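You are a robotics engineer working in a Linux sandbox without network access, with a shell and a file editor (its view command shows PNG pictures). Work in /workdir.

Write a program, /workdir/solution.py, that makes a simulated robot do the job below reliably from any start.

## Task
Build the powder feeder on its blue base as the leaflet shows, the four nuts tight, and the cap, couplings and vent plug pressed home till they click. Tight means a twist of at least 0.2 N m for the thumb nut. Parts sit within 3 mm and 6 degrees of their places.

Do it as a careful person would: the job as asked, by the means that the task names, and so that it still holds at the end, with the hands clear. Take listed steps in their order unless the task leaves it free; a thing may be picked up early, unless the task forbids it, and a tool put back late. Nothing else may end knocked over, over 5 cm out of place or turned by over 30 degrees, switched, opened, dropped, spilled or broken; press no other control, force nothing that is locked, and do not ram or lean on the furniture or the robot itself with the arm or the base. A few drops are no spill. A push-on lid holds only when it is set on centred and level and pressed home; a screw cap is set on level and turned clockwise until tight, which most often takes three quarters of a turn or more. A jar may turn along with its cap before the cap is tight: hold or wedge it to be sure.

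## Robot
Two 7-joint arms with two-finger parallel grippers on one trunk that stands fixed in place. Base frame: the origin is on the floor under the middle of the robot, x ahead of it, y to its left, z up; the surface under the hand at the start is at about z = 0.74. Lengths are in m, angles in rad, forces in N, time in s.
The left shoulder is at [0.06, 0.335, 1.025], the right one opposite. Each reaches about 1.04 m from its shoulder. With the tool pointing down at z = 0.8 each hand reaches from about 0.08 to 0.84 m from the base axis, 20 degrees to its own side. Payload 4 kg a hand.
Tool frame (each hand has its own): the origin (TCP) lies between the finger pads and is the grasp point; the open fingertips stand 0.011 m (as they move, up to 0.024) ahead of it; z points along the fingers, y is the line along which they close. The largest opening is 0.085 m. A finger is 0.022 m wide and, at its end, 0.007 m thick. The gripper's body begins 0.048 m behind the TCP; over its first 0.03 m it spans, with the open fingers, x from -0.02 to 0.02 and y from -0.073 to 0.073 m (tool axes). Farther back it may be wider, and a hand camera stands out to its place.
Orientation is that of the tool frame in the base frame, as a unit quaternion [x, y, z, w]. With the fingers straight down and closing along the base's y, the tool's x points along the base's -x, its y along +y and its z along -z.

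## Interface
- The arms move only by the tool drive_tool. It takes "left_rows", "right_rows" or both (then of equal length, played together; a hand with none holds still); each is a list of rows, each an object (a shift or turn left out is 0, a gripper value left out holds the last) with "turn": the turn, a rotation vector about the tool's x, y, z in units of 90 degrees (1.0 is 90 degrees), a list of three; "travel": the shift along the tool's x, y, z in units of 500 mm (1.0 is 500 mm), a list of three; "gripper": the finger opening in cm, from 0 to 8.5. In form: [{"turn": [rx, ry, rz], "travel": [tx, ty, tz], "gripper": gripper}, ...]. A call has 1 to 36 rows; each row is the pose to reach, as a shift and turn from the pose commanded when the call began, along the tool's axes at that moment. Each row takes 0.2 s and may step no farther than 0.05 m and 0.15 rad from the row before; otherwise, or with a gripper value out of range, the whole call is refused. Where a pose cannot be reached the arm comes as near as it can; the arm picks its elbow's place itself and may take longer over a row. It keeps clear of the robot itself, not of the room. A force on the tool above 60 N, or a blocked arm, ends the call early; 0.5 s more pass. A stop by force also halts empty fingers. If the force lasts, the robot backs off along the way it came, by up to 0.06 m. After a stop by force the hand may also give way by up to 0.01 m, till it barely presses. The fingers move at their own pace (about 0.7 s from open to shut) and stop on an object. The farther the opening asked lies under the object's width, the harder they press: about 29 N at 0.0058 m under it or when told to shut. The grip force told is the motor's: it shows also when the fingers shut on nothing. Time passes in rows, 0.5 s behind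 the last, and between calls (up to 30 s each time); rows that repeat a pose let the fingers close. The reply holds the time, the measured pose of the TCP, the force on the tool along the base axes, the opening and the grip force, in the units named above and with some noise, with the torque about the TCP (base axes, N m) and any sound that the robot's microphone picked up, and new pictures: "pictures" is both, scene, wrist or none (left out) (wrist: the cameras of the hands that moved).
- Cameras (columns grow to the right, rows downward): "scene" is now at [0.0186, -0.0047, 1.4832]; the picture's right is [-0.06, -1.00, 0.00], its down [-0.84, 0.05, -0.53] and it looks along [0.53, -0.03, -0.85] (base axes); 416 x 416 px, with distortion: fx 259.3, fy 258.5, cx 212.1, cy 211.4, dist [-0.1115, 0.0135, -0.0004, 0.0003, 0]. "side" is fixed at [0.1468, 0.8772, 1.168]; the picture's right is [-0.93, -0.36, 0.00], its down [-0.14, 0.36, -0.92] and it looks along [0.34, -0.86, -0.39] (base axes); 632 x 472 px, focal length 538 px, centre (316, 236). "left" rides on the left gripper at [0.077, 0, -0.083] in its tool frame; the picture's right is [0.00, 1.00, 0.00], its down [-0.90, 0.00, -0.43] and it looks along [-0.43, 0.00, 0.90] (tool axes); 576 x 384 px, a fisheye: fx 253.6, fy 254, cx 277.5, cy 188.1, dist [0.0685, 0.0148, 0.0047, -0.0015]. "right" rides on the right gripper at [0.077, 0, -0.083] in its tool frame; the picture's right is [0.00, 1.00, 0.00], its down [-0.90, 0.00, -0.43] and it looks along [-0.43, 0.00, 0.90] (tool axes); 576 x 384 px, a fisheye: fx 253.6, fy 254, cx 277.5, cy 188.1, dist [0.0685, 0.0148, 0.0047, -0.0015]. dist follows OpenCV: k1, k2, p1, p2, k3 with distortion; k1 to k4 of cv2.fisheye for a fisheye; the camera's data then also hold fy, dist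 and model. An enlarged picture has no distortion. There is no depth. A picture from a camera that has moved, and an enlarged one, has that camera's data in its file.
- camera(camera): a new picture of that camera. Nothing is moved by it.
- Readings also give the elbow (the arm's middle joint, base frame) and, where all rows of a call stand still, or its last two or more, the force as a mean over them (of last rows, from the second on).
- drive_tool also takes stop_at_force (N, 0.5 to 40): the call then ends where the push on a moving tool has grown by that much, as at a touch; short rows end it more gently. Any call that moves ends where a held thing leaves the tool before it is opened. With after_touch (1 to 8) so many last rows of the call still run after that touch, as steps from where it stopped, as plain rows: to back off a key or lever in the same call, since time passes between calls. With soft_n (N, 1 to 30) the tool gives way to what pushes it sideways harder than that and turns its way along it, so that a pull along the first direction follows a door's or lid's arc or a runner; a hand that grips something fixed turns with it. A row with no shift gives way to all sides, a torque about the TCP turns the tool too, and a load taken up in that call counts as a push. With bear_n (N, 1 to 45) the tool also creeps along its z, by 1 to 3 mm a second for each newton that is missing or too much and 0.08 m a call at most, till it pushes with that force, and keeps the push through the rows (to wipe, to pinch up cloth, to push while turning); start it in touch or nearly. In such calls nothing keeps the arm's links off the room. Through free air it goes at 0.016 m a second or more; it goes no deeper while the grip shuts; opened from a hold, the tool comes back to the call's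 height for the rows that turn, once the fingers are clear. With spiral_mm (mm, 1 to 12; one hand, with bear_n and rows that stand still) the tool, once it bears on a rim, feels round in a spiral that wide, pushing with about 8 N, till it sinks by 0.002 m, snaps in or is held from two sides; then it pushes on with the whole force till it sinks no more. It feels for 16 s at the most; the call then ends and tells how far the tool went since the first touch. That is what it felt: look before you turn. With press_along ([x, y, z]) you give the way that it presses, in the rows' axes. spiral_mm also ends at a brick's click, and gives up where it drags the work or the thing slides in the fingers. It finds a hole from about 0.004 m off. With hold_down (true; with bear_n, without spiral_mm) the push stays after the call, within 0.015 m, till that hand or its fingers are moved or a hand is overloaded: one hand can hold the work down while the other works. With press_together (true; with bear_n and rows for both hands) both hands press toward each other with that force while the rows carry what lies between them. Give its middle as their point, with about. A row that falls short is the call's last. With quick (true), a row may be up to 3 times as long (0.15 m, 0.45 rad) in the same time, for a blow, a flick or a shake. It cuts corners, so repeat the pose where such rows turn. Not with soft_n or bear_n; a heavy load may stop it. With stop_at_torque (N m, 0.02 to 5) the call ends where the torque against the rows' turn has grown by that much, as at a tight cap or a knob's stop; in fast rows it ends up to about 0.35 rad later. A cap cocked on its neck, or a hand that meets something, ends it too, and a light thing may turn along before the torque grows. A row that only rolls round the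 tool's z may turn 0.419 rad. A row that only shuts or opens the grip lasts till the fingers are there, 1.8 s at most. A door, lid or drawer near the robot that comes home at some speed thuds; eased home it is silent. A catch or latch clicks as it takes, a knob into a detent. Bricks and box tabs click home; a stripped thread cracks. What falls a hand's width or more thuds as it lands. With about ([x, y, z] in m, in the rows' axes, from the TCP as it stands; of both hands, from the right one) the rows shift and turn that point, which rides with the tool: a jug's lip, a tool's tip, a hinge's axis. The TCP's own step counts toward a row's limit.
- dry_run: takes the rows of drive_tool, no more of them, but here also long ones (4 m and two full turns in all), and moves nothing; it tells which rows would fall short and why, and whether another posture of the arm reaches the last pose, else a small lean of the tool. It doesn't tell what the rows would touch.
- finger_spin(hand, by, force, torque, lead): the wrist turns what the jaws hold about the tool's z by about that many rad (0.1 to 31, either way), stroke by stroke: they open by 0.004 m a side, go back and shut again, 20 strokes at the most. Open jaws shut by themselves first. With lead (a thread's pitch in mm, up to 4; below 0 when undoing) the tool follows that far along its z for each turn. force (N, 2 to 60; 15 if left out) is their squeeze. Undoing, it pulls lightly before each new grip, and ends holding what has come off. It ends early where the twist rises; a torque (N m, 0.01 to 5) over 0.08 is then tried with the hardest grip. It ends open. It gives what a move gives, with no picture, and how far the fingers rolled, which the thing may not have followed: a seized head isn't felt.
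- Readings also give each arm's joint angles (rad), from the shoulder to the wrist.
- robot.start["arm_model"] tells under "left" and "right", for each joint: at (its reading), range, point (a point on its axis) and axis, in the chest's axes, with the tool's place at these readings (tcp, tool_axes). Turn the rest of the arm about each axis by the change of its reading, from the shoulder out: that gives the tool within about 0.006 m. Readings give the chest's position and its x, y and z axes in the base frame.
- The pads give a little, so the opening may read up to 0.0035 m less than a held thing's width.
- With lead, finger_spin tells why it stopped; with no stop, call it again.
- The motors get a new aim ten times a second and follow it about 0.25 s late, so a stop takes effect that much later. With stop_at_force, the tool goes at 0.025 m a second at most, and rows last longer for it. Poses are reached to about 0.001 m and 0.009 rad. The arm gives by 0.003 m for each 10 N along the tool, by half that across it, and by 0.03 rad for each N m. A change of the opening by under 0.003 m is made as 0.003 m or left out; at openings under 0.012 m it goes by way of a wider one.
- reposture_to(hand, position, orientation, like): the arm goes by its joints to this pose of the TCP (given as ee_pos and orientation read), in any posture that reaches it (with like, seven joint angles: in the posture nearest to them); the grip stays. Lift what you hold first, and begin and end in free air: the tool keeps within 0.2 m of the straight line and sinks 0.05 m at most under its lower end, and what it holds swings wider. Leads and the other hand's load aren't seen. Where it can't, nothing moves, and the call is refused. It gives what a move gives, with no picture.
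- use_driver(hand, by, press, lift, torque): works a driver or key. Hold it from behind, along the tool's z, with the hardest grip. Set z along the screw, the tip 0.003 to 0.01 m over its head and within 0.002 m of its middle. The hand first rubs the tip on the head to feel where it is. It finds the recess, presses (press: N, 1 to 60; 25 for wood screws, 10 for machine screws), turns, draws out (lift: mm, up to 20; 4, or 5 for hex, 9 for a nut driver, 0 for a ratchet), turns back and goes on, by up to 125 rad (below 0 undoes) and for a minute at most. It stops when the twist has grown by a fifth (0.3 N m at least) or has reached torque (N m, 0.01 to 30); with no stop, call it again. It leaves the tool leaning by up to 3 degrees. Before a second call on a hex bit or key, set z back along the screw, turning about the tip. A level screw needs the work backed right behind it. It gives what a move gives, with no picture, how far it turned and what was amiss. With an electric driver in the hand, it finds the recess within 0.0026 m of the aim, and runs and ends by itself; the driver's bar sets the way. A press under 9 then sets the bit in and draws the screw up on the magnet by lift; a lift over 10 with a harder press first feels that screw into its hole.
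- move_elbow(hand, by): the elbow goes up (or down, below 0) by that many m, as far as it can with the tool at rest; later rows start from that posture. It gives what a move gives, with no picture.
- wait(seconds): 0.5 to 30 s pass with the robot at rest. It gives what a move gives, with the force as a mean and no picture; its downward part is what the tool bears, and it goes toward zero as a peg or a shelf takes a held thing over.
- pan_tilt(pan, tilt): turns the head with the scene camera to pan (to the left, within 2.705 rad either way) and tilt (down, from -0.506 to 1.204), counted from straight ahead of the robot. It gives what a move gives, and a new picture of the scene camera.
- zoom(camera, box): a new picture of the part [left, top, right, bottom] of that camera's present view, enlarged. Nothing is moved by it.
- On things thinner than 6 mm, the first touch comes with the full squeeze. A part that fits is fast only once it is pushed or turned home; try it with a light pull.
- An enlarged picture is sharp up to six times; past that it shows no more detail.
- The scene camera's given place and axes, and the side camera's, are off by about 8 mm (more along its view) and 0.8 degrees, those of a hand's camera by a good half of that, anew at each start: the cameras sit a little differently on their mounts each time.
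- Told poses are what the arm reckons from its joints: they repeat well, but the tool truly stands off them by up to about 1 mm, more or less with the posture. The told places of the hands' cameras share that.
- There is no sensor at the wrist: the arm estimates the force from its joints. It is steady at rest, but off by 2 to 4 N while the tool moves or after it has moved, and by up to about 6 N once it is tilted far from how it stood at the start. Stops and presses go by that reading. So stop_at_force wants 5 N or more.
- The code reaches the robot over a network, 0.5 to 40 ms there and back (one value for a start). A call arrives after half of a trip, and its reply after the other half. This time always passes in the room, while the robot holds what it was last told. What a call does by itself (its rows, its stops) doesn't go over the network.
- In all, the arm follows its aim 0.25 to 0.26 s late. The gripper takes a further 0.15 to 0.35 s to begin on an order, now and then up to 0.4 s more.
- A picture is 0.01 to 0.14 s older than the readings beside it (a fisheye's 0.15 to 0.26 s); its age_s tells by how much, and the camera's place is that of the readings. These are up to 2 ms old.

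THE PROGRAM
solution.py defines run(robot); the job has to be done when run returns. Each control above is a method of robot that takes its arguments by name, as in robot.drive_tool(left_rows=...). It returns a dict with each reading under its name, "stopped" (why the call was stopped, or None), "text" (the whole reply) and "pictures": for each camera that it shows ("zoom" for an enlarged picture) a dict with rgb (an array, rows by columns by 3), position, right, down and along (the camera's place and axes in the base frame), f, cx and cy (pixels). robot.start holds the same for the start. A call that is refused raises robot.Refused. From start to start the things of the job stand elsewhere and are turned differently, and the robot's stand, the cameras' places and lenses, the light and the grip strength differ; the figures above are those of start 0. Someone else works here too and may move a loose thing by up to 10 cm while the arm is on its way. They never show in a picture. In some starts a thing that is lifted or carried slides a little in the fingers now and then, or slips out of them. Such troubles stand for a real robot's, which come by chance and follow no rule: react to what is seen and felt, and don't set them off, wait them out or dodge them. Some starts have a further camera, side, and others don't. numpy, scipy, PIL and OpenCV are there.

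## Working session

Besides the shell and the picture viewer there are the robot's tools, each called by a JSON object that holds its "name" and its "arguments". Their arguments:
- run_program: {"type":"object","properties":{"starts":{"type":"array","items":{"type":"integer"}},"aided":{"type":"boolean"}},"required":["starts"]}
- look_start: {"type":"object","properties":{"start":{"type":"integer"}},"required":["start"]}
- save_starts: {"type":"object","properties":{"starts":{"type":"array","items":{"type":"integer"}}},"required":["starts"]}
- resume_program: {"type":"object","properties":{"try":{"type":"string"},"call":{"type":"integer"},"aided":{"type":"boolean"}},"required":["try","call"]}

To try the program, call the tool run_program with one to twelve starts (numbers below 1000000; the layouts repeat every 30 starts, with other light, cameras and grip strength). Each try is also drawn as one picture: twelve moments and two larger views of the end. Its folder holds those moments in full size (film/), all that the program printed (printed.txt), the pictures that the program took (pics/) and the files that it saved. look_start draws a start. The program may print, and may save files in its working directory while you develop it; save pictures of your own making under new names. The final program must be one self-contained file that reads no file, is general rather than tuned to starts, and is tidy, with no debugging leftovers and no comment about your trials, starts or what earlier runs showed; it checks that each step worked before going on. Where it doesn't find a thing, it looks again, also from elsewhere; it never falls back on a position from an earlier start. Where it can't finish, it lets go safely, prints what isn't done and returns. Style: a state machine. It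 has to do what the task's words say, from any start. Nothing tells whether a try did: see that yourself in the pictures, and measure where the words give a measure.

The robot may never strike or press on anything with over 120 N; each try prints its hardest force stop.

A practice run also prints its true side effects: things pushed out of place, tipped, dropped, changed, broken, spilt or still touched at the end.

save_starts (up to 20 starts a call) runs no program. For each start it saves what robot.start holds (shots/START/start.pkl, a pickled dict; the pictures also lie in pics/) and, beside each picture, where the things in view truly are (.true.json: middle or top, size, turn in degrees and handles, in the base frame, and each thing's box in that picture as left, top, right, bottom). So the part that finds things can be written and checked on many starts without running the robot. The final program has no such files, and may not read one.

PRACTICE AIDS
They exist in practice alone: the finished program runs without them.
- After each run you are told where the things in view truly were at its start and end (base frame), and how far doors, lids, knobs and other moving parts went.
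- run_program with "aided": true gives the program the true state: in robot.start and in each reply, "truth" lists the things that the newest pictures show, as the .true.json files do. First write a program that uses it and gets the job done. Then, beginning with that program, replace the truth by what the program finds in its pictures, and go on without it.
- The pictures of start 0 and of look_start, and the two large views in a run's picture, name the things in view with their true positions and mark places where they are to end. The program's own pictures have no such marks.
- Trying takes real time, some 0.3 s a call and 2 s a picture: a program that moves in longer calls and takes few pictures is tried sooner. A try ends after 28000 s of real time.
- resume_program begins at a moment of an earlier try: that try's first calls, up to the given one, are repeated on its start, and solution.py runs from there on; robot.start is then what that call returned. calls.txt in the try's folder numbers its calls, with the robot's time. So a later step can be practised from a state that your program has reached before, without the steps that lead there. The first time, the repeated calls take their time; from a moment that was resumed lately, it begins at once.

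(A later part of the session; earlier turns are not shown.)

```bash
cd /workdir; cat src/50_planner.py; cat dev/t_plan.py
```

```text
# ---------------------------------------------------------------------------
# Planning
# ---------------------------------------------------------------------------


class Setback(Exception):
    """A step did not go as it should."""


class Finish(enum.Enum):
    """What is done with a part once it is on its seat."""

    PARK = enum.auto()
    SET = enum.auto()
    CLICK = enum.auto()
    RUN_DOWN = enum.auto()
    SCREW = enum.auto()


STEEPEST = {Finish.PARK: 71 * DEG, Finish.SET: 46 * DEG, Finish.CLICK: 36 * DEG}
TILTS = np.array([0, 10, -10, 18, -18, 25, -25, 30, -30, 37, -37, 45, -45, 55, 65]) * DEG
BITE, SKIM, SOCKET_DROP = 8.0, 1.5, 4.0
HOVER, BERTH, AMPLE, TALLEST_PART = 14.0, 14.0, 25.0, 73.0
HOP_COST = 2.6


@dataclass(frozen=True, eq=False)
class Seat:
    """A place for a part, on a receiver or else on the table.

    The part sinks into it by entry, rests on the spot as rest tells, and is let go drop above it.
    """

    receiver: Thing
    spot: np.ndarray
    entry: float
    finish: Finish
    rest: np.ndarray = field(default_factory=frame)
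    drop: float = 0.0

    @property
    def pose(self):
        return (self.spot if self.receiver is None else self.receiver.pose @ self.spot) @ self.rest

    @property
    def goal(self):
        return raised(self.pose, self.drop)

    @property
    def mouth(self):
        return place(self.goal) + self.entry * Z

    def spun(self, angle):
        return replace(self, spot=self.spot @ turn_z(angle))


@dataclass(frozen=True, eq=False)
class Hold:
    """A part at the pose start between the fingers; held is its pose in the tool's frame."""

    width: float
    start: np.ndarray
    held: np.ndarray
    cost: float = 0.0


@dataclass(frozen=True, eq=False)
class Hop:
    """One arm's taking of a thing and putting it on a seat."""

    cost: float
    arm: Arm = None
    thing: Thing = None
    hold: Hold = None
    seat: Seat = None

    @property
    def take(self):
        return self.thing.pose @ inverse(self.hold.held)

    @property
    def put(self):
        return self.seat.goal @ inverse(self.hold.held)


def cheapest(hops):
    return min(hops, key=lambda hop: hop.cost, default=Hop(math.inf))


def grip_lines(kind, pose):
    """Each grip, the part's pose to go with it, its line's pose, and how far its two touches lie aside."""
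    for grip in kind.grips:
        spun = pose @ turn_z(grip.spin)
        yield grip, pose if kind.turns else spun, spun @ shift(0, grip.offset, grip.height), 0.0
    if abs(pose[2, 2]) > 0.7:
        return
    points = apply(pose, kind.model.corners)
    for yaw in np.arange(0, 180, 15) * DEG:
        local = apply(turn_z(-yaw), points)
        near, far = (local[side * local[:, 1] > (side * local[:, 1]).max() - 0.5].mean(0) for side in (-1, 1))
        width, aside = local[:, 1].max() - local[:, 1].min(), np.linalg.norm((far - near)[::2])
        for offset in (0, -4, 4, -8, 8) if width < WIDEST - 10 and aside < 0.4 * width else ():
            line = turn_z(yaw) @ frame((near + far) / 2 + offset * X)
            yield Grip(width, 0, 0, rough=True), pose, line, aside / 2 + abs(offset)


def holds(kind, pose, seat):
    """The ways to hold a part that keep the fingertips clear where it is and on the seat."""
    for grip, start, line, aside in grip_lines(kind, pose):
        closing, up_there = line[:3, 1], start[:3, :3] @ seat.rest[2, :3]
        if max(abs(closing[2]), abs(closing @ up_there)) > 0.15:
            continue
        if grip.rough and (seat.receiver or up_there[2] < 0.95):
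            continue
        points, tip = apply(start, kind.model.corners), fingertip(grip.width)
        floors = [(up, place(start) @ up + grip.floor - drop if start[:3, 2] @ up > 0.9
                   else (points @ up).min() + SKIM) for up, drop in ((up_there, seat.drop), (Z, 0.0))]
        for side, tilt in itertools.product((-90 * DEG, 90 * DEG), TILTS):
            tool = pointing_down(place(line), math.atan2(closing[1], closing[0]) + side, tilt) @ shift(z=BITE - tip)
            for up, floor in floors:
                lowest = (apply(tool, [(-PAD_WIDTH / 2, 0, tip), (PAD_WIDTH / 2, 0, tip)]) @ up).min()
                tool = frame(up * max(floor - lowest, 0)) @ tool
            x, _, z = apply(inverse(tool), place(line))
            bite = min(tip - z, PAD_WIDTH / 2 - abs(x) - aside)
            if bite > -1 and tool[:3, 2] @ up_there < 0:
                weak = (max(3 - bite, 0) / 2.5) ** 2 * (3 if seat.finish is Finish.CLICK else 1)
                cost = weak + 0.5 * tilt ** 2 + 0.5 * tilt ** 4 + 2 * grip.rough
                yield Hold(grip.width, start, inverse(tool) @ start, cost)


def gap_to(model, pose, points):
    """How near a shape comes to points, as far as it matters."""
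    local = apply(inverse(pose), points)
    near = np.all((local > model.low - AMPLE) & (local < model.high + AMPLE), axis=1)
    return model.distance(local[near]).min(initial=AMPLE)


class Planner:
    """Plans grips and ways among the things on the table, but for the one at hand."""

    def __init__(self, world, arms, shunned, thing=None):
        self.world, self.arms, self.shunned, self.thing = world, arms, shunned, thing
        self.shapes, self.cloud = world.shapes(thing), world.cloud(thing)
        self.costs = {}

    # Room

    def room_at_work(self, tool, opening):
        """The room around a hand whose fingertips skim what they work on."""
        hand = hand_model(round(opening))
        corners = apply(tool, hand.corners)
        beside = self.cloud[self.cloud[:, 2] > corners[:, 2].min() - 0.5]
        return min(gap_to(hand, tool, beside), corners[hand.corners[:, 2] < -40, 2].min() - TABLE_Z - 2,
                   self.world.extent[1][0] - corners[:, 0].max())

    def tall_points(self):
        return KDTree(self.cloud[self.cloud[:, 2] > TABLE_Z + TALLEST_PART])

    def room_for_arm(self, arm, tool):
        distances, _ = self.tall_points.query(arm.sweep(tool), distance_upper_bound=ARM_RADIUS + AMPLE)
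        return min(distances.min() - ARM_RADIUS, AMPLE)

    def room_on_way(self, arm, tool, opening, floor=TABLE_Z):
        """The room around an arm, its hand and its load."""
        room = self.room_for_arm(arm, tool)
        hand = swept_hand(*sorted((round(opening), round(arm.opening))))
        for model, pose in [(hand, np.eye(4)), *([arm.load] if arm.load else [])]:
            corners = apply(tool @ pose, model.corners)
            near = self.cloud[self.cloud[:, 2] > corners[:, 2].min() - AMPLE]
            room = min(room, gap_to(model, tool @ pose, near), corners[:, 2].min() - floor,
                       self.world.extent[1][0] - corners[:, 0].max() + AMPLE)
        return room

    def opening_for(self, tool, width):
        """The opening that shares the room between the part and its neighbours."""
        return width + 2 * max((2, 3.5, 5, 7), key=lambda gap: min(gap, self.room_at_work(tool, width + 2 * gap)))

    def share_hidden(self, arm, tool, point, but=None):
        """How much of a point's surroundings other things hide from the camera."""
        shapes = [shape for shape in self.shapes if but is None or shape[1] is not but.pose]
        return hidden(place(tool @ arm.mount), circle(point + 2 * Z, 12, 10, fewest=8)[0], shapes).mean()

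    def dislike(self, arm, tool):
        """The cost of a pose at which the arm has failed before."""
        return sum(1.5 for other, pose in self.shunned if other is arm and apart(pose, tool) < 50)

    def hindrance(self, arm, tool, width, point, but=None):
        """The cost of working at a pose: for lack of room or sight, and for earlier failures."""
        key = (arm.side, round(width), *np.round(tool[:3, 3]), *np.round(20 * tool[:3, :3]).ravel())
        if key not in self.costs:
            room = min(self.room_at_work(tool, width + 4), 2 * (self.room_for_arm(arm, tool) - BERTH))
            self.costs[key] = math.inf if room < 0.8 else (
                (max(12 - room, 0) / 6) ** 2 + 2 * self.share_hidden(arm, raised(tool, 25), point, but)
                + self.dislike(arm, tool))
        return self.costs[key]

    # Hops

    def hop(self, pose, seat, bound=math.inf, in_hand=None):
        """The cheapest hop of the thing from a pose, or from the hand, to a seat."""
        kind, best = self.thing.kind, Hop(bound)
        arms, options = ([in_hand.arm], [in_hand.hold]) if in_hand else (self.arms, list(holds(kind, pose, seat)))
        if not options:
            return Hop(math.inf)
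        turns = kind.turns if seat.receiver and kind.turns else 24
        seats = [seat.spun(2 * math.pi * k / turns) for k in range(turns)]
        grasps = np.array([inverse(hold.held) for hold in options])
        takes = np.array([hold.start for hold in options]) @ grasps
        puts = np.array([seat.goal for seat in seats]) @ grasps[:, None]
        tilt = np.arccos(np.clip(-puts[..., 2, 2], -1, 1))
        tilt_cost = np.where(tilt < STEEPEST.get(seat.finish, 6 * DEG) + 5 * DEG * bool(in_hand),
                             (0.8 if seat.finish is Finish.PARK else 2.5) * tilt ** 2, np.inf)
        costs = np.array([tilt_cost + arm.effort(puts) + 0.1 * (arm.miss(arm.parked) < 20) for arm in arms])
        if not in_hand:
            costs += np.array([arm.effort(takes) + [hold.cost for hold in options] for arm in arms])[..., None]
        middle = apply(pose, kind.model.middle)
        for a, h, s in zip(*np.unravel_index(np.argsort(costs, axis=None), costs.shape)):
            cost, width = costs[a, h, s], options[h].width
            if cost >= best.cost:
                break
            cost += 0 if in_hand else self.hindrance(arms[a], takes[h], width, middle)
            if cost < best.cost:
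                cost += self.hindrance(arms[a], puts[h, s], width, seats[s].mouth, seat.receiver)
            if cost < best.cost:
                best = Hop(cost, arms[a], self.thing, options[h], seats[s])
        return best if best.arm else Hop(math.inf)

    def free_spots(self):
        """Places on the table with room for the thing, where both arms reach well."""
        free = self.world.table
        cells = np.round((self.cloud[:, :2] - GROUND[0, 0, :2]) / CELL).astype(int)
        free[tuple(np.clip(cells, 0, np.array(free.shape) - 1).T)] = False
        spare = CELL * ndimage.distance_transform_edt(free) - self.thing.kind.model.radius
        inland = CELL * ndimage.distance_transform_edt(self.world.table)
        worth = (2 * np.minimum(spare, 55) + np.minimum(inland, 130)
                 - np.linalg.norm((GROUND[..., :2] - (440, 0)) * (0.7, 0.5), axis=2))
        worth[spare < 12] = -np.inf
        spots = []
        while len(spots) < 7 and worth.max() > -np.inf:
            spots.append(GROUND[np.unravel_index(worth.argmax(), worth.shape)].astype(float))
            worth[np.linalg.norm(GROUND - spots[-1], axis=2) < 90] = -np.inf
        return spots

    def stopovers(self, pose):
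        """Seats on which the thing can wait for a new grip; none on which it rests less well."""
        kind, rack = self.thing.kind, self.world.rack
        taken = [thing.middle for thing in self.world.things if thing.loose and thing is not self.thing]
        seats = [Seat(rack, socket, RACK_TOP - socket[2, 3] - SOCKET_DROP, Finish.PARK, drop=SOCKET_DROP)
                 for socket, spot in zip(kind.sockets, self.world.sockets(kind))
                 if all(np.linalg.norm((middle - place(spot))[:2]) > 25 for middle in taken)]
        rests = [rest for rest in kind.rests[kind.tippy:] if rest[2, 2] > max(pose[2, 2], -0.5) - 0.4]
        return seats + [Seat(None, level(spot), 3.0, Finish.PARK, rest) for rest in rests for spot in self.free_spots]

    def way(self, pose, seat, hops, bound=math.inf, in_hand=None):
        """The first hop of the cheapest way to a seat, with the cost of the whole way."""
        best = self.hop(pose, seat, bound, in_hand)
        for stopover in self.stopovers(pose) if hops > 1 else ():
            left = min(best.cost, bound) - HOP_COST
            first = self.hop(pose, stopover, left, in_hand) if left > 0 else Hop(math.inf)
            if first.arm:
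                rest = self.way(first.seat.pose, seat, hops - 1, left - first.cost)
                best = cheapest([best, replace(first, cost=first.cost + HOP_COST + rest.cost)])
        return best

    def aside(self, in_hand=None):
        """The cheapest hop that takes the thing to any stopover."""
        best = Hop(math.inf)
        for stopover in self.stopovers(self.thing.pose):
            best = cheapest([best, self.hop(self.thing.pose, stopover, best.cost, in_hand)])
        return best

    # Ways through the air

    def lookout(self, spot):
        """The arm and pose for a wide look at a spot of the table; None if there is none."""
        options = []
        for arm, (tilt, ahead), height in itertools.product(self.arms, ((10 * DEG, -22), (28 * DEG, 150)), (405, 470)):
            axes = pointing_down((0, 0, 0), 0, tilt)
            pose = frame((spot[0] - ahead, spot[1], TABLE_Z + height) - apply(axes, place(TOLD_MOUNT))) @ axes
            cost = arm.effort(pose) + tilt + height / 100 + bool(arm.load) + 0.3 * (arm.outward * spot[1] < 0)
            if cost < math.inf and self.room_on_way(arm, pose, WIDEST) > BERTH:
                options.append((cost, arm, pose))
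        return min(options, key=lambda option: option[0])[1:] if options else None

    def viewpoint(self, arm, tool, point, opening, but=None):
        """A pose from which the camera sees a point from another side than from the tool's pose."""
        sight, options = point - place(tool @ arm.mount), []
        for share, spin, distance in itertools.product((0, 0.5, 1), np.arange(-150, 181, 30) * DEG,
                                                       (165, 195, 230, 280, 340)):
            axes = frame(axes=(turn_z(spin) @ straightened(tool, share))[:3, :3])
            pose = frame(point - apply(axes, place(arm.mount) + distance * Z)) @ axes
            parallax = angle_between(axes[:3, 2], sight)
            options.append((0.4 * share + 0.6 * abs(spin) + distance / 120 + max(0.5 - parallax, 0) * 10, pose))
        poses = np.array([pose for _, pose in options])
        costs = np.array([cost for cost, _ in options]) + 0.5 * arm.effort(poses)
        best, least = None, math.inf
        for cost, pose in sorted(zip(costs, poses), key=lambda option: option[0]):
            if cost < least and self.room_on_way(arm, pose, opening) > BERTH + 2:
                cost += 3 * self.share_hidden(arm, pose, point, but) + self.dislike(arm, pose)
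                if cost < least:
                    best, least = pose, cost
        if best is None:
            raise Setback("there is no place to look from")
        return best

    def route(self, arm, goal, opening):
        """The lowest free way to a pose: up, across and down. It keeps ample room where it can."""
        start, goal = arm.pose, arm.within_reach(goal)
        needs = [min(BERTH, self.room_on_way(arm, end, opening) - 2.5) for end in (start, goal)]
        strain = max(1.0, arm.strain(np.array([start, goal])).max())
        roll = max(LAST_ROLL, arm.farthest_roll([start]) + 0.05)
        far = np.linalg.norm((place(goal) - place(start))[:2]) > 200
        margins = (AMPLE, TABLE_Z + far * (TALLEST_PART - BERTH)), (BERTH - 3, TABLE_Z)

        def free(first, poses, need, floor=TABLE_Z):
            return all(self.room_on_way(arm, pose, opening, floor) >= need for pose in stepped(first, poses, 14))

        for excess, (berth, floor), height, share in itertools.product(
                (0.12, 0.7), margins, (0, 25, 55, 90, 130, 180, 240, 310), (0, 1)):
            z = height + min(start[2, 3], goal[2, 3])
            ends = [arm.within_reach(raised(end, max(z - end[2, 3], 0))) for end in (start, goal)]
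            up, down = (self.leg(arm, a, b) for a, b in ((start, ends[0]), (ends[1], goal)))
            across = self.crossing(arm, ends[0], ends[1], share)
            path = up + up[-1:] + across + across[-1:] * bool(down) + down
            if (arm.strain(np.array(path)).max() < strain + excess and arm.farthest_roll(path) < roll
                    and free(ends[0], across, berth, floor) and free(start, up, needs[0])
                    and free(ends[1], down, needs[1])):
                return stepped(start, path, ROW_SHIFT + 8)
        raise Setback("there is no free way for the hand")

    def aloft(self, arm, ends):
        """Poses over two ends, high enough for a swing by the joints, and within the arm's range."""
        line = np.linspace(place(ends[0]), place(ends[1]), 5)
        near = (np.linalg.norm((self.cloud[:, None] - line)[..., :2], axis=2) < 280).any(1)
        z = self.cloud[near, 2].max(initial=TABLE_Z + 110) + 85 + (arm.load[0].high[2] if arm.load else 0)
        found = []
        for end in ends:
            over, home = (raised(pose, max(z, end[2, 3]) - pose[2, 3]) for pose in (end, arm.parked))
            found.append(next((pose for pose in [over, *between(over, home)] if arm.strain(pose) < 0.97), home))
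        return found

    @staticmethod
    def leg(arm, start, end):
        return [arm.within_reach(pose) for pose in between(start, end)] if apart(start, end) > 1 else []

    @staticmethod
    def crossing(arm, start, end, share):
        """A way that keeps the hand's roll within its range, with that share of the lean taken out."""
        a, b = straightened(start, share), straightened(end, share)
        paths = [between(start, a)[:-1] + between(a, b, extra_roll=extra)[:-1] + between(b, end)
                 for extra in (0, -2 * math.pi, 2 * math.pi)]
        return [arm.within_reach(pose) for pose in min(paths, key=arm.farthest_roll)]
"""offline: ideal robot, no vision; checks that plans, viewpoints and routes exist"""
exec(open('/workdir/dev/devlib.py').read())
cv2.setNumThreads(1)
class Fake:
    class Refused(Exception): pass
    def __init__(s): s.start=pickle.load(open('/workdir/shots/0/start.pkl','rb'))
T=[0]
def drive(self,path,opening=None,**o):
    prev=self.pose
    for p in path:
        c=inverse(prev)@p
        assert np.linalg.norm(place(c))<47 and np.linalg.norm(rotvec(c))<.135,(place(c),rotvec(c))
        u=self.usual_joints(p); u[6]=self.joints[6]+wrap(u[6]-self.joints[6]); self.joints=u; prev=p
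        if abs(u[6])>3.0: print('   ROLL',u[6])
    self.pose=path[-1]; T[0]+=.2*len(path)+.5
    if opening is not None: self.opening=opening
    return True
def repost(s,p): s.pose=p; s.joints=s.usual_joints(p); T[0]+=4; return True
Arm.reposture=repost; Arm.twisted=property(lambda s: RNG.random()<.3); RNG=np.random.default_rng(0)
Arm.drive=drive; Arm.swivel=lambda s:.2
def set_opening(s,o): s.opening=o if o else JOB.hop.hold.width-1; T[0]+=1.5
Arm.set_opening=set_opening
def press(s,*a,**k): s.clicked=True
Arm.press=press
def desc(a,p):
    return 'd%.0f t%.0f s%.2f'%(np.linalg.norm(a.to_wrist(p)),np.sign(p[2,0])*angle_between(p[:3,2],-Z)/DEG,a.strain(p))
class J(Job):
    def survey(s):
        P,s.world.extent,s.world.leaflet=pickle.load(open(f'/workdir/dev/worlds/{S}.pkl','rb'))
        for i,t in enumerate(s.world.things):
            if P[i] is not None: t.pose,t.lost=P[i],False
        for a in s.arms: a.reposture(a.parked)
        for t in s.world.missing():
            t.pose=level(s.planner(t).free_spots[-1]); t.lost=False
        s.surveyed=True; return State.CHOOSE
    def adopt(s,hop,state):
        r=Job.adopt(s,hop,state); h=s.hop; pl=s.planner(h.thing); w=h.hold.width
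        rooms=pl.room_at_work(h.take,w+4),pl.room_at_work(h.put,w+4)
        line=f'  {h.thing.kind.name:15s} {h.arm.side[0]} {h.seat.finish.name:8s}{"rack" if h.seat.receiver is s.world.rack else "":4s} c{h.cost:.1f} hc{h.hold.cost:.1f} w{w:.0f} | {desc(h.arm,h.take)} room {rooms[0]:.0f} | {desc(h.arm,h.put)} room {rooms[1]:.0f}'
        s.n+=1
        if VERB or h.cost>(6.5 if h.seat.finish is Finish.PARK else 4) : print(line)
        return r
    n=0
    def inspect(s):
        h=s.hop; o=min(h.hold.width+14,WIDEST); s.go(s.arm,s.planner().viewpoint(s.arm,h.take,h.thing.middle,o,h.thing),o); return State.PICK
    def pick(s):
        h=s.hop; d=h.thing.heights[1]-apply(h.take,gripper(h.hold.width).corners)[:,2].min()
        s.go(s.arm,raised(h.take,d+HOVER),s.planner(h.thing).opening_for(h.take,h.hold.width)); s.sink(h.take,(0,)); s.arm.set_opening(0)
        h.thing.held=True; s.note_load(h.hold.held); s.arm.move(raised(s.arm.pose,35)); return State.ALIGN
    def align(s):
        a,seat=s.arm,s.hop.seat; o=None if a.load else s.hop.hold.width+10
        if seat.receiver: s.go(a,s.planner().viewpoint(a,s.hover(),seat.mouth,o or a.opening,seat.receiver),o)
        s.go(a,s.hover(),o); return State.INSERT if a.load else State.SCREW
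    def screw(s): s.hop.thing.fitted=True; s.hop.thing.pose=s.hop.seat.pose; return State.RELEASE
    def verify(s):
        s.hop.thing.fitted=True; s.steps.pop(0); s.setbacks=0; s.shunned=[]; return State.CHOOSE
VERB=sys.argv[1]=='v'
for S in map(int,sys.argv[2:]):
    t0=time.time(); T[0]=0; print('==',S); JOB=J(Fake()); JOB.run(); print('   hops',JOB.n,'cpu %.0f'%(time.time()-t0),'sim %.0f'%T[0],flush=True)
```

```bash
cd /workdir; ps aux | grep t_plan | head; (python dev/t_plan.py v 22 > /tmp/p22.txt 2>&1 &); cat src/60_job.py | head -330
```

```text
agent     6997  0.0  0.0   7696  3256 ?        S    04:15   0:00 timeout 1500 python dev/t_plan.py q 5 6 7 8 9 10 11 12
agent     7166  0.0  0.0   4320  2620 ?        S    04:21   0:00 grep t_plan


# ---------------------------------------------------------------------------
# The job
# ---------------------------------------------------------------------------


@dataclass(frozen=True)
class Step:
    """A part, what takes it, its place there, how far it sinks in, and how it is finished.

    A step that only gets its part ready ends when one more hop would put the part in its place.
    """

    part: str
    receiver: str
    spot: tuple
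    entry: float
    finish: Finish = Finish.SET
    only_ready: bool = False


def nut_step(corner, finish=Finish.SCREW):
    return Step("nut", "cover", (*CORNERS[corner], 10), 15, finish)


# The first nut is only run down, since alone it would lever the cover up; a second round tightens all four.
# The vent plug is stood up while the feeder is still low, since that brings the forearm down near it.
STEPS = (
    Step("glide ring", "base", (0, 0, 35), 38),
    Step("disc", "base", (0, 0, 45), 28),
    Step("cap", "base", (0, 0, 64.4), 8.6, Finish.CLICK),
    Step("chamber ring", "base", (0, 0, 30), 22),
    Step("cover", "base", (0, 0, 82), 25),
    nut_step(0, Finish.RUN_DOWN),
    *[nut_step(corner) for corner in (1, 2, 3, 0, 2, 3, 1, 0)],
    Step("black shoe", "cover", (36, -4, -31), 41),
    Step("white shoe", "cover", (-36, -4, -31), 41),
    Step("yellow coupling", "cover", (17, -44, 1), 9, Finish.CLICK),
    Step("green coupling", "cover", (-17, -44, 1), 9, Finish.CLICK),
    Step("vent plug", "cover", (0, 30, 128), 9, Finish.CLICK, only_ready=True),
    Step("funnel", "cover", (0, 30, 13), 19),
    Step("stirrer", "funnel", (0, 0, 6.4), 49.6),
    Step("sight tube", "funnel", (0, 0, 46), 33.4),
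    Step("sieve", "sight tube", (0, 0, 46), 10),
    Step("lid", "sieve", (0, 0, 12), 8),
    Step("vent plug", "lid", (0, 0, 11), 9, Finish.CLICK),
)

SURVEY_SPOTS = ((408, -430), (408, -140), (790, -140), (790, -430), (408, 470), (408, 160), (790, 160), (790, 470))
MORE_SPOTS = tuple(itertools.product((330, 600, 830), (-570, -285, 10, 315, 620)))
SEEN, FEWEST_POINTS, PEEK = 0.36, 120, 42.0
SEAT_TOLERANCE, LEAN_TOLERANCE = 2.2, 4 * DEG
PITCH, THREAD_START, NUT_GAP, NUT_TORQUE = 1.25, 7.2, 0.9, 0.35
SETBACKS_PER_STEP, ROUNDS_PER_STEP = 9, 30


class State(enum.Enum):
    SURVEY = enum.auto()
    CHOOSE = enum.auto()
    SEARCH = enum.auto()
    INSPECT = enum.auto()
    PICK = enum.auto()
    ALIGN = enum.auto()
    INSERT = enum.auto()
    PRESS = enum.auto()
    SCREW = enum.auto()
    RELEASE = enum.auto()
    VERIFY = enum.auto()
    RECOVER = enum.auto()
    PUT_AWAY = enum.auto()
    FINISH = enum.auto()
    DONE = enum.auto()


class Job:
    """The state machine. Each state is a method that returns the next state."""

    def __init__(self, robot):
        self.robot, self.world = robot, World()
        self.arms = [Arm(robot, side) for side in ("left", "right")]
        self.steps = list(STEPS)
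        self.arm = self.hop = None
        self.views, self.shunned = [], []
        self.setbacks = self.rounds = self.searches = self.misses = 0
        self.surveyed = self.home = self.regrip = self.fell_on_seat = False

    def run(self):
        state = State.SURVEY
        while state is not State.DONE:
            try:
                state = getattr(self, state.name.lower())()
            except (Setback, self.robot.Refused) as trouble:
                print(f"Setback in {state.name.lower()}: {trouble}")
                self.setbacks += 1
                state = State.RECOVER if self.setbacks < SETBACKS_PER_STEP + 3 else State.FINISH

    # States

    def survey(self):
        """Calibrates the hand cameras and finds everything on the table."""
        seen = []
        for arm in self.arms:
            arm.reposture(arm.parked)
        for spot in SURVEY_SPOTS:
            views = self.visit(spot)
            if views:
                seen.append((self.arm, views))
                if self.arm.mount_support < 0.85:
                    self.arm.calibrate()
        for arm in self.arms:
            own = [view for other, views in seen if other is arm for view in views]
            if not own:
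                raise Setback(f"the {arm.side} hand saw nothing")
            arm.wood = wood_tint(own)
            for view in own:
                view.wood = arm.wood
                view.set_mount(arm.mount)
        stations = [Station(views) for _, views in seen]
        self.world.extent, self.world.leaflet = table_extent(stations), find_leaflet(stations)
        self.world.find_missing(stations, PLAUSIBLE)
        self.surveyed, self.setbacks = True, 0
        return State.SEARCH if self.world.missing() else State.CHOOSE

    def choose(self):
        """Plans the next hop of the first step that is not done."""
        if not self.steps:
            return State.FINISH
        step, world = self.steps[0], self.world
        kind = KINDS[step.part]
        seat = Seat(world.named(step.receiver), frame(step.spot), step.entry, step.finish)
        loose = [thing for thing in world.things if thing.kind is kind and thing.loose]
        self.home, self.rounds = False, self.rounds + 1
        if self.rounds > ROUNDS_PER_STEP:
            raise Setback(f"the {kind.name} gets no nearer to its seat")
        if seat.receiver.lost:
            return State.SEARCH
        if self.holding():
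            planner, hop = self.planner(self.hop.thing), Hop(math.inf)
            if self.hop.thing.kind is kind and not (self.regrip or step.only_ready):
                hop = planner.way(self.hop.thing.pose, seat, 2, in_hand=self.hop)
            return self.adopt(hop if hop.arm else planner.aside(self.hop), State.ALIGN)
        if fitted := world.fitted_at(kind, seat.pose):
            return self.adopt(self.planner(fitted).hop(seat.pose, seat), State.ALIGN)
        if not loose:
            return State.SEARCH
        hop = self.first_hop(loose, seat)
        if step.only_ready and hop.arm and hop.seat.finish is step.finish:
            return self.next_step()
        return self.adopt(hop, State.INSPECT)

    def search(self):
        """Looks for what is missing: first where it was last seen, then from ever farther places."""
        world = self.world
        hints = [thing.middle[:2] for thing in world.missing() if thing.pose is not None]
        others = sorted(MORE_SPOTS + SURVEY_SPOTS,
                        key=lambda spot: np.linalg.norm(spot - hints[0]) if hints else 0)
        least = PLAUSIBLE if self.searches else LIKELY
        self.searches += 1
        for spot in hints + others:
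            if views := self.visit(spot):
                station = Station(views)
                world.review(station)
                world.find_missing([station], least)
            if not world.missing():
                self.searches = 0
                return State.CHOOSE
        if self.searches > 2:
            self.setbacks = SETBACKS_PER_STEP
        raise Setback("not found: " + ", ".join(thing.kind.name for thing in world.missing()))

    def inspect(self):
        """Takes a close look at the part that is to be picked."""
        hop, arm, thing = self.hop, self.arm, self.hop.thing
        opening = min(hop.hold.width + 14, WIDEST)
        self.go(arm, self.planner().viewpoint(arm, hop.take, thing.middle, opening, thing), opening)
        self.views = self.look_at(thing, self.grip_point())
        station, known = Station(self.views[:1]), self.world.shapes(thing)
        yaws = np.arange(-24, 25, 3) * DEG if thing.kind.turns or not thing.upright else [0]
        find = station.judge(thing.kind, self.fit(thing, self.views, lattice(6, 0.75), yaws), known)
        if find.score < CERTAIN:
            higher = lattice((3, 3, 24), 1, (X, Y, thing.sight))
            higher = higher[higher[:, 2] > TABLE_Z - 2 - thing.heights[0]]
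            other = best_find([station.follow(thing.kind, thing.middle, thing.heights[0], known),
                               station.judge(thing.kind, self.fit(thing, self.views, higher, yaws), known)])
            find = other if other.score > find.score + 0.1 else find
        if find.score < PLAUSIBLE:
            self.shunned.append((arm, arm.pose))
            self.world.doubt(thing)
            raise Setback(f"the {thing.kind.name} is not where it was")
        self.world.found(thing, find.pose)
        thing.eye = station.eye
        return State.PICK if apart(find.pose, hop.hold.start) < 35 else State.CHOOSE

    def pick(self):
        hop, arm, thing = self.hop, self.arm, self.hop.thing
        model, width = thing.kind.model, hop.hold.width
        opening = self.planner(thing).opening_for(hop.take, width)
        depth = thing.heights[1] - apply(hop.take, gripper(width).corners)[:, 2].min()
        self.travel(arm, raised(hop.take, depth + HOVER), opening)
        if not self.confirm(thing, self.grip_point()):
            raise Setback(f"the {thing.kind.name} has moved")
        if arm.miss(raised(hop.take, depth + HOVER)) > 4:
            arm.move(raised(hop.take, depth + HOVER))
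        if self.sink(hop.take, (depth + 3, 0)) > 2.5:
            self.shunned.append((arm, hop.take))
            raise Setback(f"the fingers met something at the {thing.kind.name}")
        arm.set_opening(0)
        views = arm.look(thing.middle, model.radius + 6)
        held = inverse(views[0].tool) @ thing.pose
        held[1, 3] = hop.hold.held[1, 3]
        others = self.world.shapes(thing)
        pose = polish(model, views[0].tool @ held, views, (1, 1, 0, 0, 0, thing.yaw_play), others)
        if not max(width - 4.5, 1) < arm.opening < width + 2.5:
            self.shunned.append((arm, hop.take))
            arm.set_opening(opening)
            raise Setback(f"the fingers did not close on the {thing.kind.name}")
        thing.held = True
        self.note_load(inverse(views[0].tool) @ pose)
        arm.move(raised(arm.pose, 35), step=12)
        self.check_load()
        return State.ALIGN

    def align(self):
        """Measures the part in the hand and, from two sides, the receiver; ends over the seat.

        Where the part hides the receiver, the hand draws back to look past it.
        """
        arm, seat = self.arm, self.hop.seat
        opening = None if arm.load else min(self.hop.hold.width + 10, WIDEST)
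        if seat.receiver:
            self.go(arm, self.planner().viewpoint(arm, self.hover(), seat.mouth, opening or arm.opening,
                                                  seat.receiver), opening)
            self.views = self.look_at(seat.receiver, seat.mouth)
            yaws = np.arange(-3, 3.1, 1) * DEG if seat.receiver.kind.turns else [0]
            pose = self.fit(seat.receiver, self.views, lattice(6, 0.75), yaws)
            if support(seat.receiver.kind.model, pose, self.views, self.world.shapes(seat.receiver)) < SEEN:
                self.shunned.append((arm, arm.pose))
                self.miss_receiver(seat.receiver)
                raise Setback(f"the {seat.receiver.kind.name} is not where it was")
            self.world.found(seat.receiver, pose)
        (self.travel if seat.receiver else self.go)(arm, self.hover(), opening)
        if arm.load and self.measure_load() > 5:
            return State.CHOOSE
        if seat.receiver and not self.confirm(seat.receiver, seat.mouth):
            self.travel(arm, frame(-PEEK * unit(arm.pose[:3, 0] * [1, 1, 0])) @ raised(self.hover(), 5))
            if not self.confirm(seat.receiver, seat.mouth):
                self.shunned.append((arm, self.hop.put))
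                raise Setback(f"the {seat.receiver.kind.name} is not seen well")
            self.travel(arm, self.hover())
        if arm.load:
            return State.INSERT
        return State.PRESS if seat.finish is Finish.CLICK else State.SCREW

    def insert(self):
        """Lowers the part into its seat, feeling for the hole if it does not go in."""
        arm, seat = self.arm, self.hop.seat
        enough = {Finish.PARK: 3.0, Finish.SET: 2.6, Finish.CLICK: seat.entry - 1.3}.get(seat.finish, THREAD_START + 2)
        end = {Finish.PARK: -1.5, Finish.SET: -1.0, Finish.CLICK: 0.0}.get(seat.finish, THREAD_START - 1)
        arm.clicked = False
        left = self.sink(self.hop.put, (seat.entry + 7, seat.entry + 4, seat.entry + 1.5, end))
        if left > enough:
            self.measure_load()
            left = self.sink(self.hop.put, (end,))
        if enough < left < seat.entry + 2 and seat.receiver:
            arm.press(12, spiral_mm=3)
            self.check_load()
            left = arm.pose[2, 3] - self.hop.put[2, 3]
        if left > enough:
            self.shunned.append((arm, self.hop.put))
            self.regrip = self.setbacks % 3 == 2
            raise Setback(f"the {self.hop.thing.kind.name} stays {left:.0f} mm above its seat")
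        if seat.finish in (Finish.SCREW, Finish.RUN_DOWN):
            self.let_go(raised(seat.pose, THREAD_START))
            self.hop.thing.thread_left = THREAD_START
            return State.SCREW
        return State.PRESS if seat.finish is Finish.CLICK else State.RELEASE

    def press(self):
        """Presses the part home: in the grip, or with the shut fingertips if that did not do."""
        arm, thing = self.arm, self.hop.thing
        if not arm.load:
            arm.set_opening(0)
            tip = apply(arm.pose, (np.clip(-40 * arm.pose[2, 0], -8, 8), 0, fingertip(0)))
            top = apply(thing.pose, Z * thing.kind.model.high[2])
            self.sink(frame(top - tip) @ arm.pose, (HOVER, 0))
        for force in (22, 32) if arm.load else (28, 40):
            if not arm.clicked:
                arm.press(force)
                self.check_load()
        self.home = arm.clicked or not arm.load
        return State.RELEASE

    def screw(self):
        """Turns a nut down its stud, and on till it is tight unless it is only to be run down.

        The count of turns tells how far the nut has to go, as long as the pictures bear it out.
        """
        arm, nut, run_down = self.arm, self.hop.thing, self.hop.seat.finish is Finish.RUN_DOWN
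        tight = False
        for _ in range(9):
            height = self.measure_nut()
            if abs(height - nut.thread_left) > 2.3:
                nut.thread_left = height
            if nut.thread_left < (NUT_GAP + 0.2 if run_down and not tight else SEAT_TOLERANCE if tight else -math.inf):
                return State.RELEASE
            tip = Z * (3.5 + fingertip(2 * NUT.high[0]))
            self.sink(frame(place(nut.pose) + tip, straightened(arm.pose)[:3, :3]), (0,))
            if tight:
                rolled = -abs(arm.spin(-4, lead=-PITCH, force=30, torque=NUT_TORQUE + 0.2))
                arm.set_opening(40)
            else:
                wanted = (nut.thread_left - NUT_GAP) / PITCH * 2 * math.pi if run_down else 20
                rolled = arm.spin(min(wanted, 20), lead=PITCH, force=15, torque=NUT_TORQUE)
            nut.thread_left = max(nut.thread_left - rolled / (2 * math.pi) * PITCH, 0.0)
            nut.fitted, tight = True, not tight and "torque asked" in (arm.stopped or "")
        raise Setback("a nut does not come tight")

    def release(self):
        arm, thing, finish = self.arm, self.hop.thing, self.hop.seat.finish
        if arm.load:
            self.let_go(self.hop.seat.pose)
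        depth = thing.heights[1] - apply(arm.pose, gripper(arm.opening).corners)[:, 2].min()
        arm.move(raised(arm.pose, max(depth, 0) + HOVER + 4), step=12)
        if finish in (Finish.SCREW, Finish.RUN_DOWN):
            return self.next_step()
        return State.CHOOSE if finish is Finish.PARK else State.VERIFY

    def verify(self):
        """Checks that the part sits in its place, from a second place if need be."""
```

```bash
cd /workdir; cat src/60_job.py | tail -n +331
```

```text
        arm, thing, seat = self.arm, self.hop.thing, self.hop.seat
        model, others = thing.kind.model, self.world.shapes(thing)
        views, grid = [], Z * np.arange(-1.8, seat.entry + 2, 0.6)[:, None]
        for second in (False, True):
            if second:
                self.travel(arm, self.planner().viewpoint(arm, arm.pose, thing.middle, arm.opening, thing))
                grid = (grid[:, None] + lattice(4.5, 0.9)).reshape(-1, 3)
            views += arm.look(thing.middle, model.radius + 8)
            pose = refit(model, seat.pose, views, grid, (0.4, 0.4, 1, 0.02, 0.02, thing.yaw_play), others)
            seen, height = support(model, pose, views, others) > SEEN, pose[2, 3] - seat.pose[2, 3]
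            seated = seen and abs(height) < SEAT_TOLERANCE and angle_between(pose[:3, 2], Z) < LEAN_TOLERANCE
            if seated:
                break
        thing.pose, thing.lost = seat.pose if seated else pose, not seen
        thing.fitted = seated or seen and seat.finish is Finish.CLICK and height < seat.entry - 1.3
        if not seated:
            raise Setback(f"the {thing.kind.name} does not sit in its place")
        if not self.home and seat.finish is Finish.CLICK:
            raise Setback(f"the {thing.kind.name} has not clicked")
        return self.next_step()

    def recover(self):
        """Lifts the hand clear, then tries again or gives up."""
        if self.arm:
            at_seat = self.hop and self.hop.arm is self.arm and self.near_seat()
            depth = self.hover()[2, 3] - self.arm.pose[2, 3] if at_seat else 0
            self.arm.move(raised(self.arm.pose, max(depth, 30)), step=12)
            self.check_load()
        if self.fell_on_seat:
            self.fell_on_seat, self.home = False, self.arm.clicked
            return State.VERIFY
        if self.setbacks >= SETBACKS_PER_STEP:
            return State.PUT_AWAY if self.holding() else State.FINISH
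        return State.CHOOSE if self.surveyed else State.SURVEY

    def put_away(self):
        """Sets down what the hand holds."""
        self.adopt(self.planner(self.hop.thing).aside(self.hop), None)
        self.go(self.arm, self.hover())
        self.sink(self.hop.put, (-1.5,))
        self.release()
        return State.FINISH

    def finish(self):
        for arm in self.arms:
            try:
                if arm.load:
                    self.arm = arm
                    self.sink(raised(arm.pose, TABLE_Z - arm.pose[2, 3]), (0,))
                    self.let_go(arm.pose @ arm.load[1])
                self.travel(arm, arm.parked)
            except (Setback, self.robot.Refused) as trouble:
                print(f"The {arm.side} hand stays where it is: {trouble}")
        undone = dict.fromkeys(step.part for step in self.steps)
        print("Not done: " + ", ".join(undone) if undone else "The feeder is built.")
        return State.DONE

    # Planning

    def planner(self, thing=None):
        return Planner(self.world, self.arms, self.shunned, thing)

    def first_hop(self, things, seat):
        """The first hop toward a seat; it clears away whatever lies on the part or hems it in."""
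        best = Hop(math.inf)
        for hops in (1, 2, 3):
            for thing in things if best.cost > (hops - 1) * (HOP_COST + 1.5) else ():
                extra = HOP_COST * bool(self.world.burden(thing))
                hop = self.planner(thing).way(thing.pose, seat, hops, best.cost - extra)
                best = cheapest([best, replace(hop, cost=hop.cost + extra)])
        if best.arm:
            burden = self.world.burden(best.thing)
            return self.planner(burden).aside() if burden else best
        gaps = {other: np.linalg.norm(other.middle - things[0].middle) - other.kind.model.radius
                for other in self.world.things if other.loose and other is not things[0]}
        neighbours = sorted((other for other in gaps if gaps[other] < 90), key=gaps.get)
        if not neighbours and not self.shunned:
            self.world.doubt(things[0])
        return cheapest([self.planner(other).aside() for other in neighbours[:1]])

    def adopt(self, hop, state):
        if not hop.arm:
            self.shunned = []
            raise Setback("there is no grip for the part")
        self.hop, self.arm = hop, hop.arm
        if state is State.INSPECT:
            hop.thing.pose = hop.hold.start
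        return state

    def next_step(self):
        self.steps.pop(0)
        self.setbacks, self.rounds, self.misses, self.shunned = 0, 0, 0, []
        return State.CHOOSE

    def miss_receiver(self, receiver):
        """At first the whole feeder is looked for. If that does not help, the receiver has come off it."""
        self.misses += 1
        if self.misses < 3 or not receiver.fitted or receiver is self.world.feeder:
            return self.world.lose(receiver)
        self.steps = list(itertools.dropwhile(lambda step: step.part != receiver.kind.name, STEPS))
        for thing in (self.world.named(step.part) for step in self.steps):
            thing.lost, thing.fitted = thing.lost or thing.fitted, False
        self.misses = 0

    def holding(self):
        return any(arm.load for arm in self.arms)

    def hover(self):
        return raised(self.hop.put, self.hop.seat.entry + HOVER)

    def near_seat(self):
        return np.linalg.norm((place(self.hop.arm.pose) - place(self.hop.put))[:2]) < 15

    def grip_point(self):
        return apply(self.hop.take, Z * (fingertip(self.hop.hold.width) - BITE))

    # Moving

    def go(self, arm, goal, opening=None):
        """Takes one hand to a pose with its arm in the usual posture, and the other hand out of the way."""
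        for other in self.arms:
            if other is not arm and other.miss(other.parked) > 20:
                self.travel(other, other.parked)
        self.travel(arm, goal, opening)
        if arm.twisted:
            self.untwist(arm, goal)
            self.travel(arm, goal)

    def travel(self, arm, goal, opening=None):
        goal = arm.within_reach(goal)
        for attempt in range(3):
            if attempt == 2 or attempt and arm.twisted:
                self.untwist(arm, goal)
            self.follow_route(arm, goal, opening)
            if arm.miss(goal) < 4:
                return
        self.shunned.append((arm, goal))
        raise Setback(f"the {arm.side} arm does not reach its goal")

    def follow_route(self, arm, goal, opening=None):
        arm.drive(self.planner().route(arm, goal, max(opening or 0, arm.opening)), opening)
        self.check_load()
        if arm.stopped:
            raise Setback(f"the {arm.side} arm was stopped: {arm.stopped}")

    def untwist(self, arm, goal):
        """Rises clear of everything and swings to the usual posture over a goal."""
        start, end = self.planner().aloft(arm, (arm.pose, goal))
        self.follow_route(arm, start)
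        if arm.pose[2, 3] > start[2, 3] - 15:
            arm.reposture(end)
            self.check_load()

    def sink(self, goal, heights):
        """Lowers the hand gently through heights above a pose; gives how far above it the hand ends."""
        for height in heights:
            if not self.arm.creep(raised(goal, height)):
                break
        self.check_load()
        return self.arm.pose[2, 3] - goal[2, 3]

    def note_load(self, held):
        """Records the pose of the part in the hand."""
        self.hop = replace(self.hop, hold=replace(self.hop.hold, held=held))
        self.hop.arm.load = self.hop.thing.kind.model, held

    def check_load(self):
        """Notices a part that has slipped out, and opens the fingers before they shut on something else."""
        hop = self.hop
        if not self.holding() or hop.arm.opening > max(hop.hold.width - 5, 1):
            return
        arm, thing, over_seat = hop.arm, hop.thing, self.near_seat()
        thing.pose = arm.pose @ arm.load[1]
        thing.pose = hop.seat.pose if over_seat else raised(thing.pose, TABLE_Z - thing.heights[0])
        self.fell_on_seat = over_seat and hop.seat.finish in (Finish.SET, Finish.CLICK)
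        thing.held, thing.lost, arm.load = False, not self.fell_on_seat, None
        arm.set_opening(hop.hold.width + 3)
        raise Setback(f"the {thing.kind.name} slipped out of the fingers")

    def let_go(self, pose):
        arm, thing = self.arm, self.hop.thing
        arm.set_opening(self.planner(thing).opening_for(arm.pose, self.hop.hold.width))
        thing.pose, thing.held, arm.load, self.regrip = pose, False, None, False

    # Measuring

    def visit(self, spot):
        """Four views that cover the table around a spot."""
        lookout = self.planner().lookout(spot)
        if lookout is None:
            return []
        self.arm, pose = lookout
        self.go(self.arm, pose, None if self.arm.load else WIDEST)
        return [view for dx, dy in itertools.product((-107, 107), (-100, 100))
                for view in self.arm.look((spot[0] + dx, spot[1] + dy, TABLE_Z), 140)]

    def look_at(self, thing, point):
        """A view of a whole thing and, of a large one, a closer view around a point."""
        radius = thing.kind.model.radius
        return self.arm.look(thing.middle, radius + 10) + (self.arm.look(point, 34) if radius > 45 else [])

    def fit(self, thing, views, grid, yaws=(0,)):
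        lean = 0.0 if thing.upright else 0.04
        return refit(thing.kind.model, thing.pose, views, grid, (2, 2, 2, lean, lean, thing.yaw_play),
                     self.world.shapes(thing), [Z * yaw for yaw in yaws])

    def confirm(self, thing, point):
        """Takes a thing's pose from the earlier views and new ones; False if they do not agree."""
        model, others = thing.kind.model, self.world.shapes(thing)
        sight, views = unit(point - self.views[0].eye), self.look_at(thing, point)
        if sum(len(Outline(view, model, thing.pose, others)) for view in views) < FEWEST_POINTS:
            return False
        axes = views[-1].pose[:3, :3]
        for reach in (4, 30):
            pose = self.fit(thing, self.views + views, lattice(reach, 0.6, [sight]))
            fit = support(model, pose, views, others)
            if fit < LIKELY:
                nudged = refit(model, pose, views, lattice(1.6, 0.4, axes.T[:2]), (1, 1, 0, 0, 0, 0), others, axes=axes)
                if (nudged_fit := support(model, nudged, views, others)) > fit + 0.1:
                    pose, fit = nudged, nudged_fit
            if fit > SEEN:
                self.world.found(thing, pose)
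                return True
        return False

    def measure_load(self):
        """Finds the part's pose in the hand; gives how far it has slid."""
        arm, kind, hold = self.arm, self.hop.thing.kind, self.hop.hold
        model, others = kind.model, self.world.shapes()
        views = arm.look(apply(arm.pose @ hold.held, model.middle), model.radius + 10, past_load=False)
        tool, spin = views[0].tool, 0.02 * bool(kind.turns)
        axes, pivot = tool[:3, :3], apply(tool, Z * (fingertip(hold.width) - BITE))
        pose = polish(model, tool @ hold.held, views, (0.3, 0.3, 0.1, 0.002, 0.02, spin), others, axes=axes)
        grid = lattice((8, 9), 0.8, (unit(np.cross(axes[:, 1], Z)), Z)) - 7 * Z
        angles = np.arange(-20, 20.1, min(100 / model.radius, 4))[:, None] * DEG

        def evidence(guess):
            return support(model, guess, views, others) * len(Outline(views[0], model, guess, others)) ** 0.5

        for axis in (axes[:, 1], pose[:3, 2])[:1 + bool(kind.turns)]:
            slid = refit(model, pose, views, grid, (1, 0.3, 1, 0.002, 0.05, spin), others, angles * axis, axes, pivot)
            pose = slid if evidence(slid) > 1.2 * evidence(pose) else pose
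        least = SEEN + (-0.06 if kind.paint == "clear" else 0.04)
        if self.hop.seat.finish is not Finish.PARK and support(model, pose, views, others) < least:
            self.regrip = True
            raise Setback(f"the {kind.name} does not sit well in the hand")
        self.note_load(inverse(tool) @ pose)
        return apart(hold.held, self.hop.hold.held)

    def measure_nut(self):
        """How high the nut stands over the cover."""
        nut, cover, seat = self.hop.thing, self.world.cover, self.hop.seat
        views, others = self.look_at(cover, place(seat.pose) + 10 * Z), self.world.shapes(cover)
        pose = refit(COVER, cover.pose, views, lattice(6, 0.75), (1, 1, 0, 0, 0, 0.03), others,
                     np.arange(-4, 4.1, 1)[:, None] * DEG * Z)
        if support(COVER, pose, views, others) < SEEN:
            raise Setback("the cover is not seen well")
        self.world.found(cover, pose)
        views, others = views[-1:], self.world.shapes(nut)
        pose = refit(NUT, seat.pose, views, Z * np.arange(-4, 17, 0.5)[:, None], (0.3, 0.3, 1, 0, 0, 0), others)
        if support(NUT, pose, views, others) < SEEN - 0.06:
            if not nut.fitted:
                self.world.lose(nut)
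            raise Setback("the nut is not seen on its stud")
        height = pose[2, 3] - seat.pose[2, 3]
        nut.pose = raised(seat.pose, height)
        return height


def run(robot):
    Job(robot).run()
```

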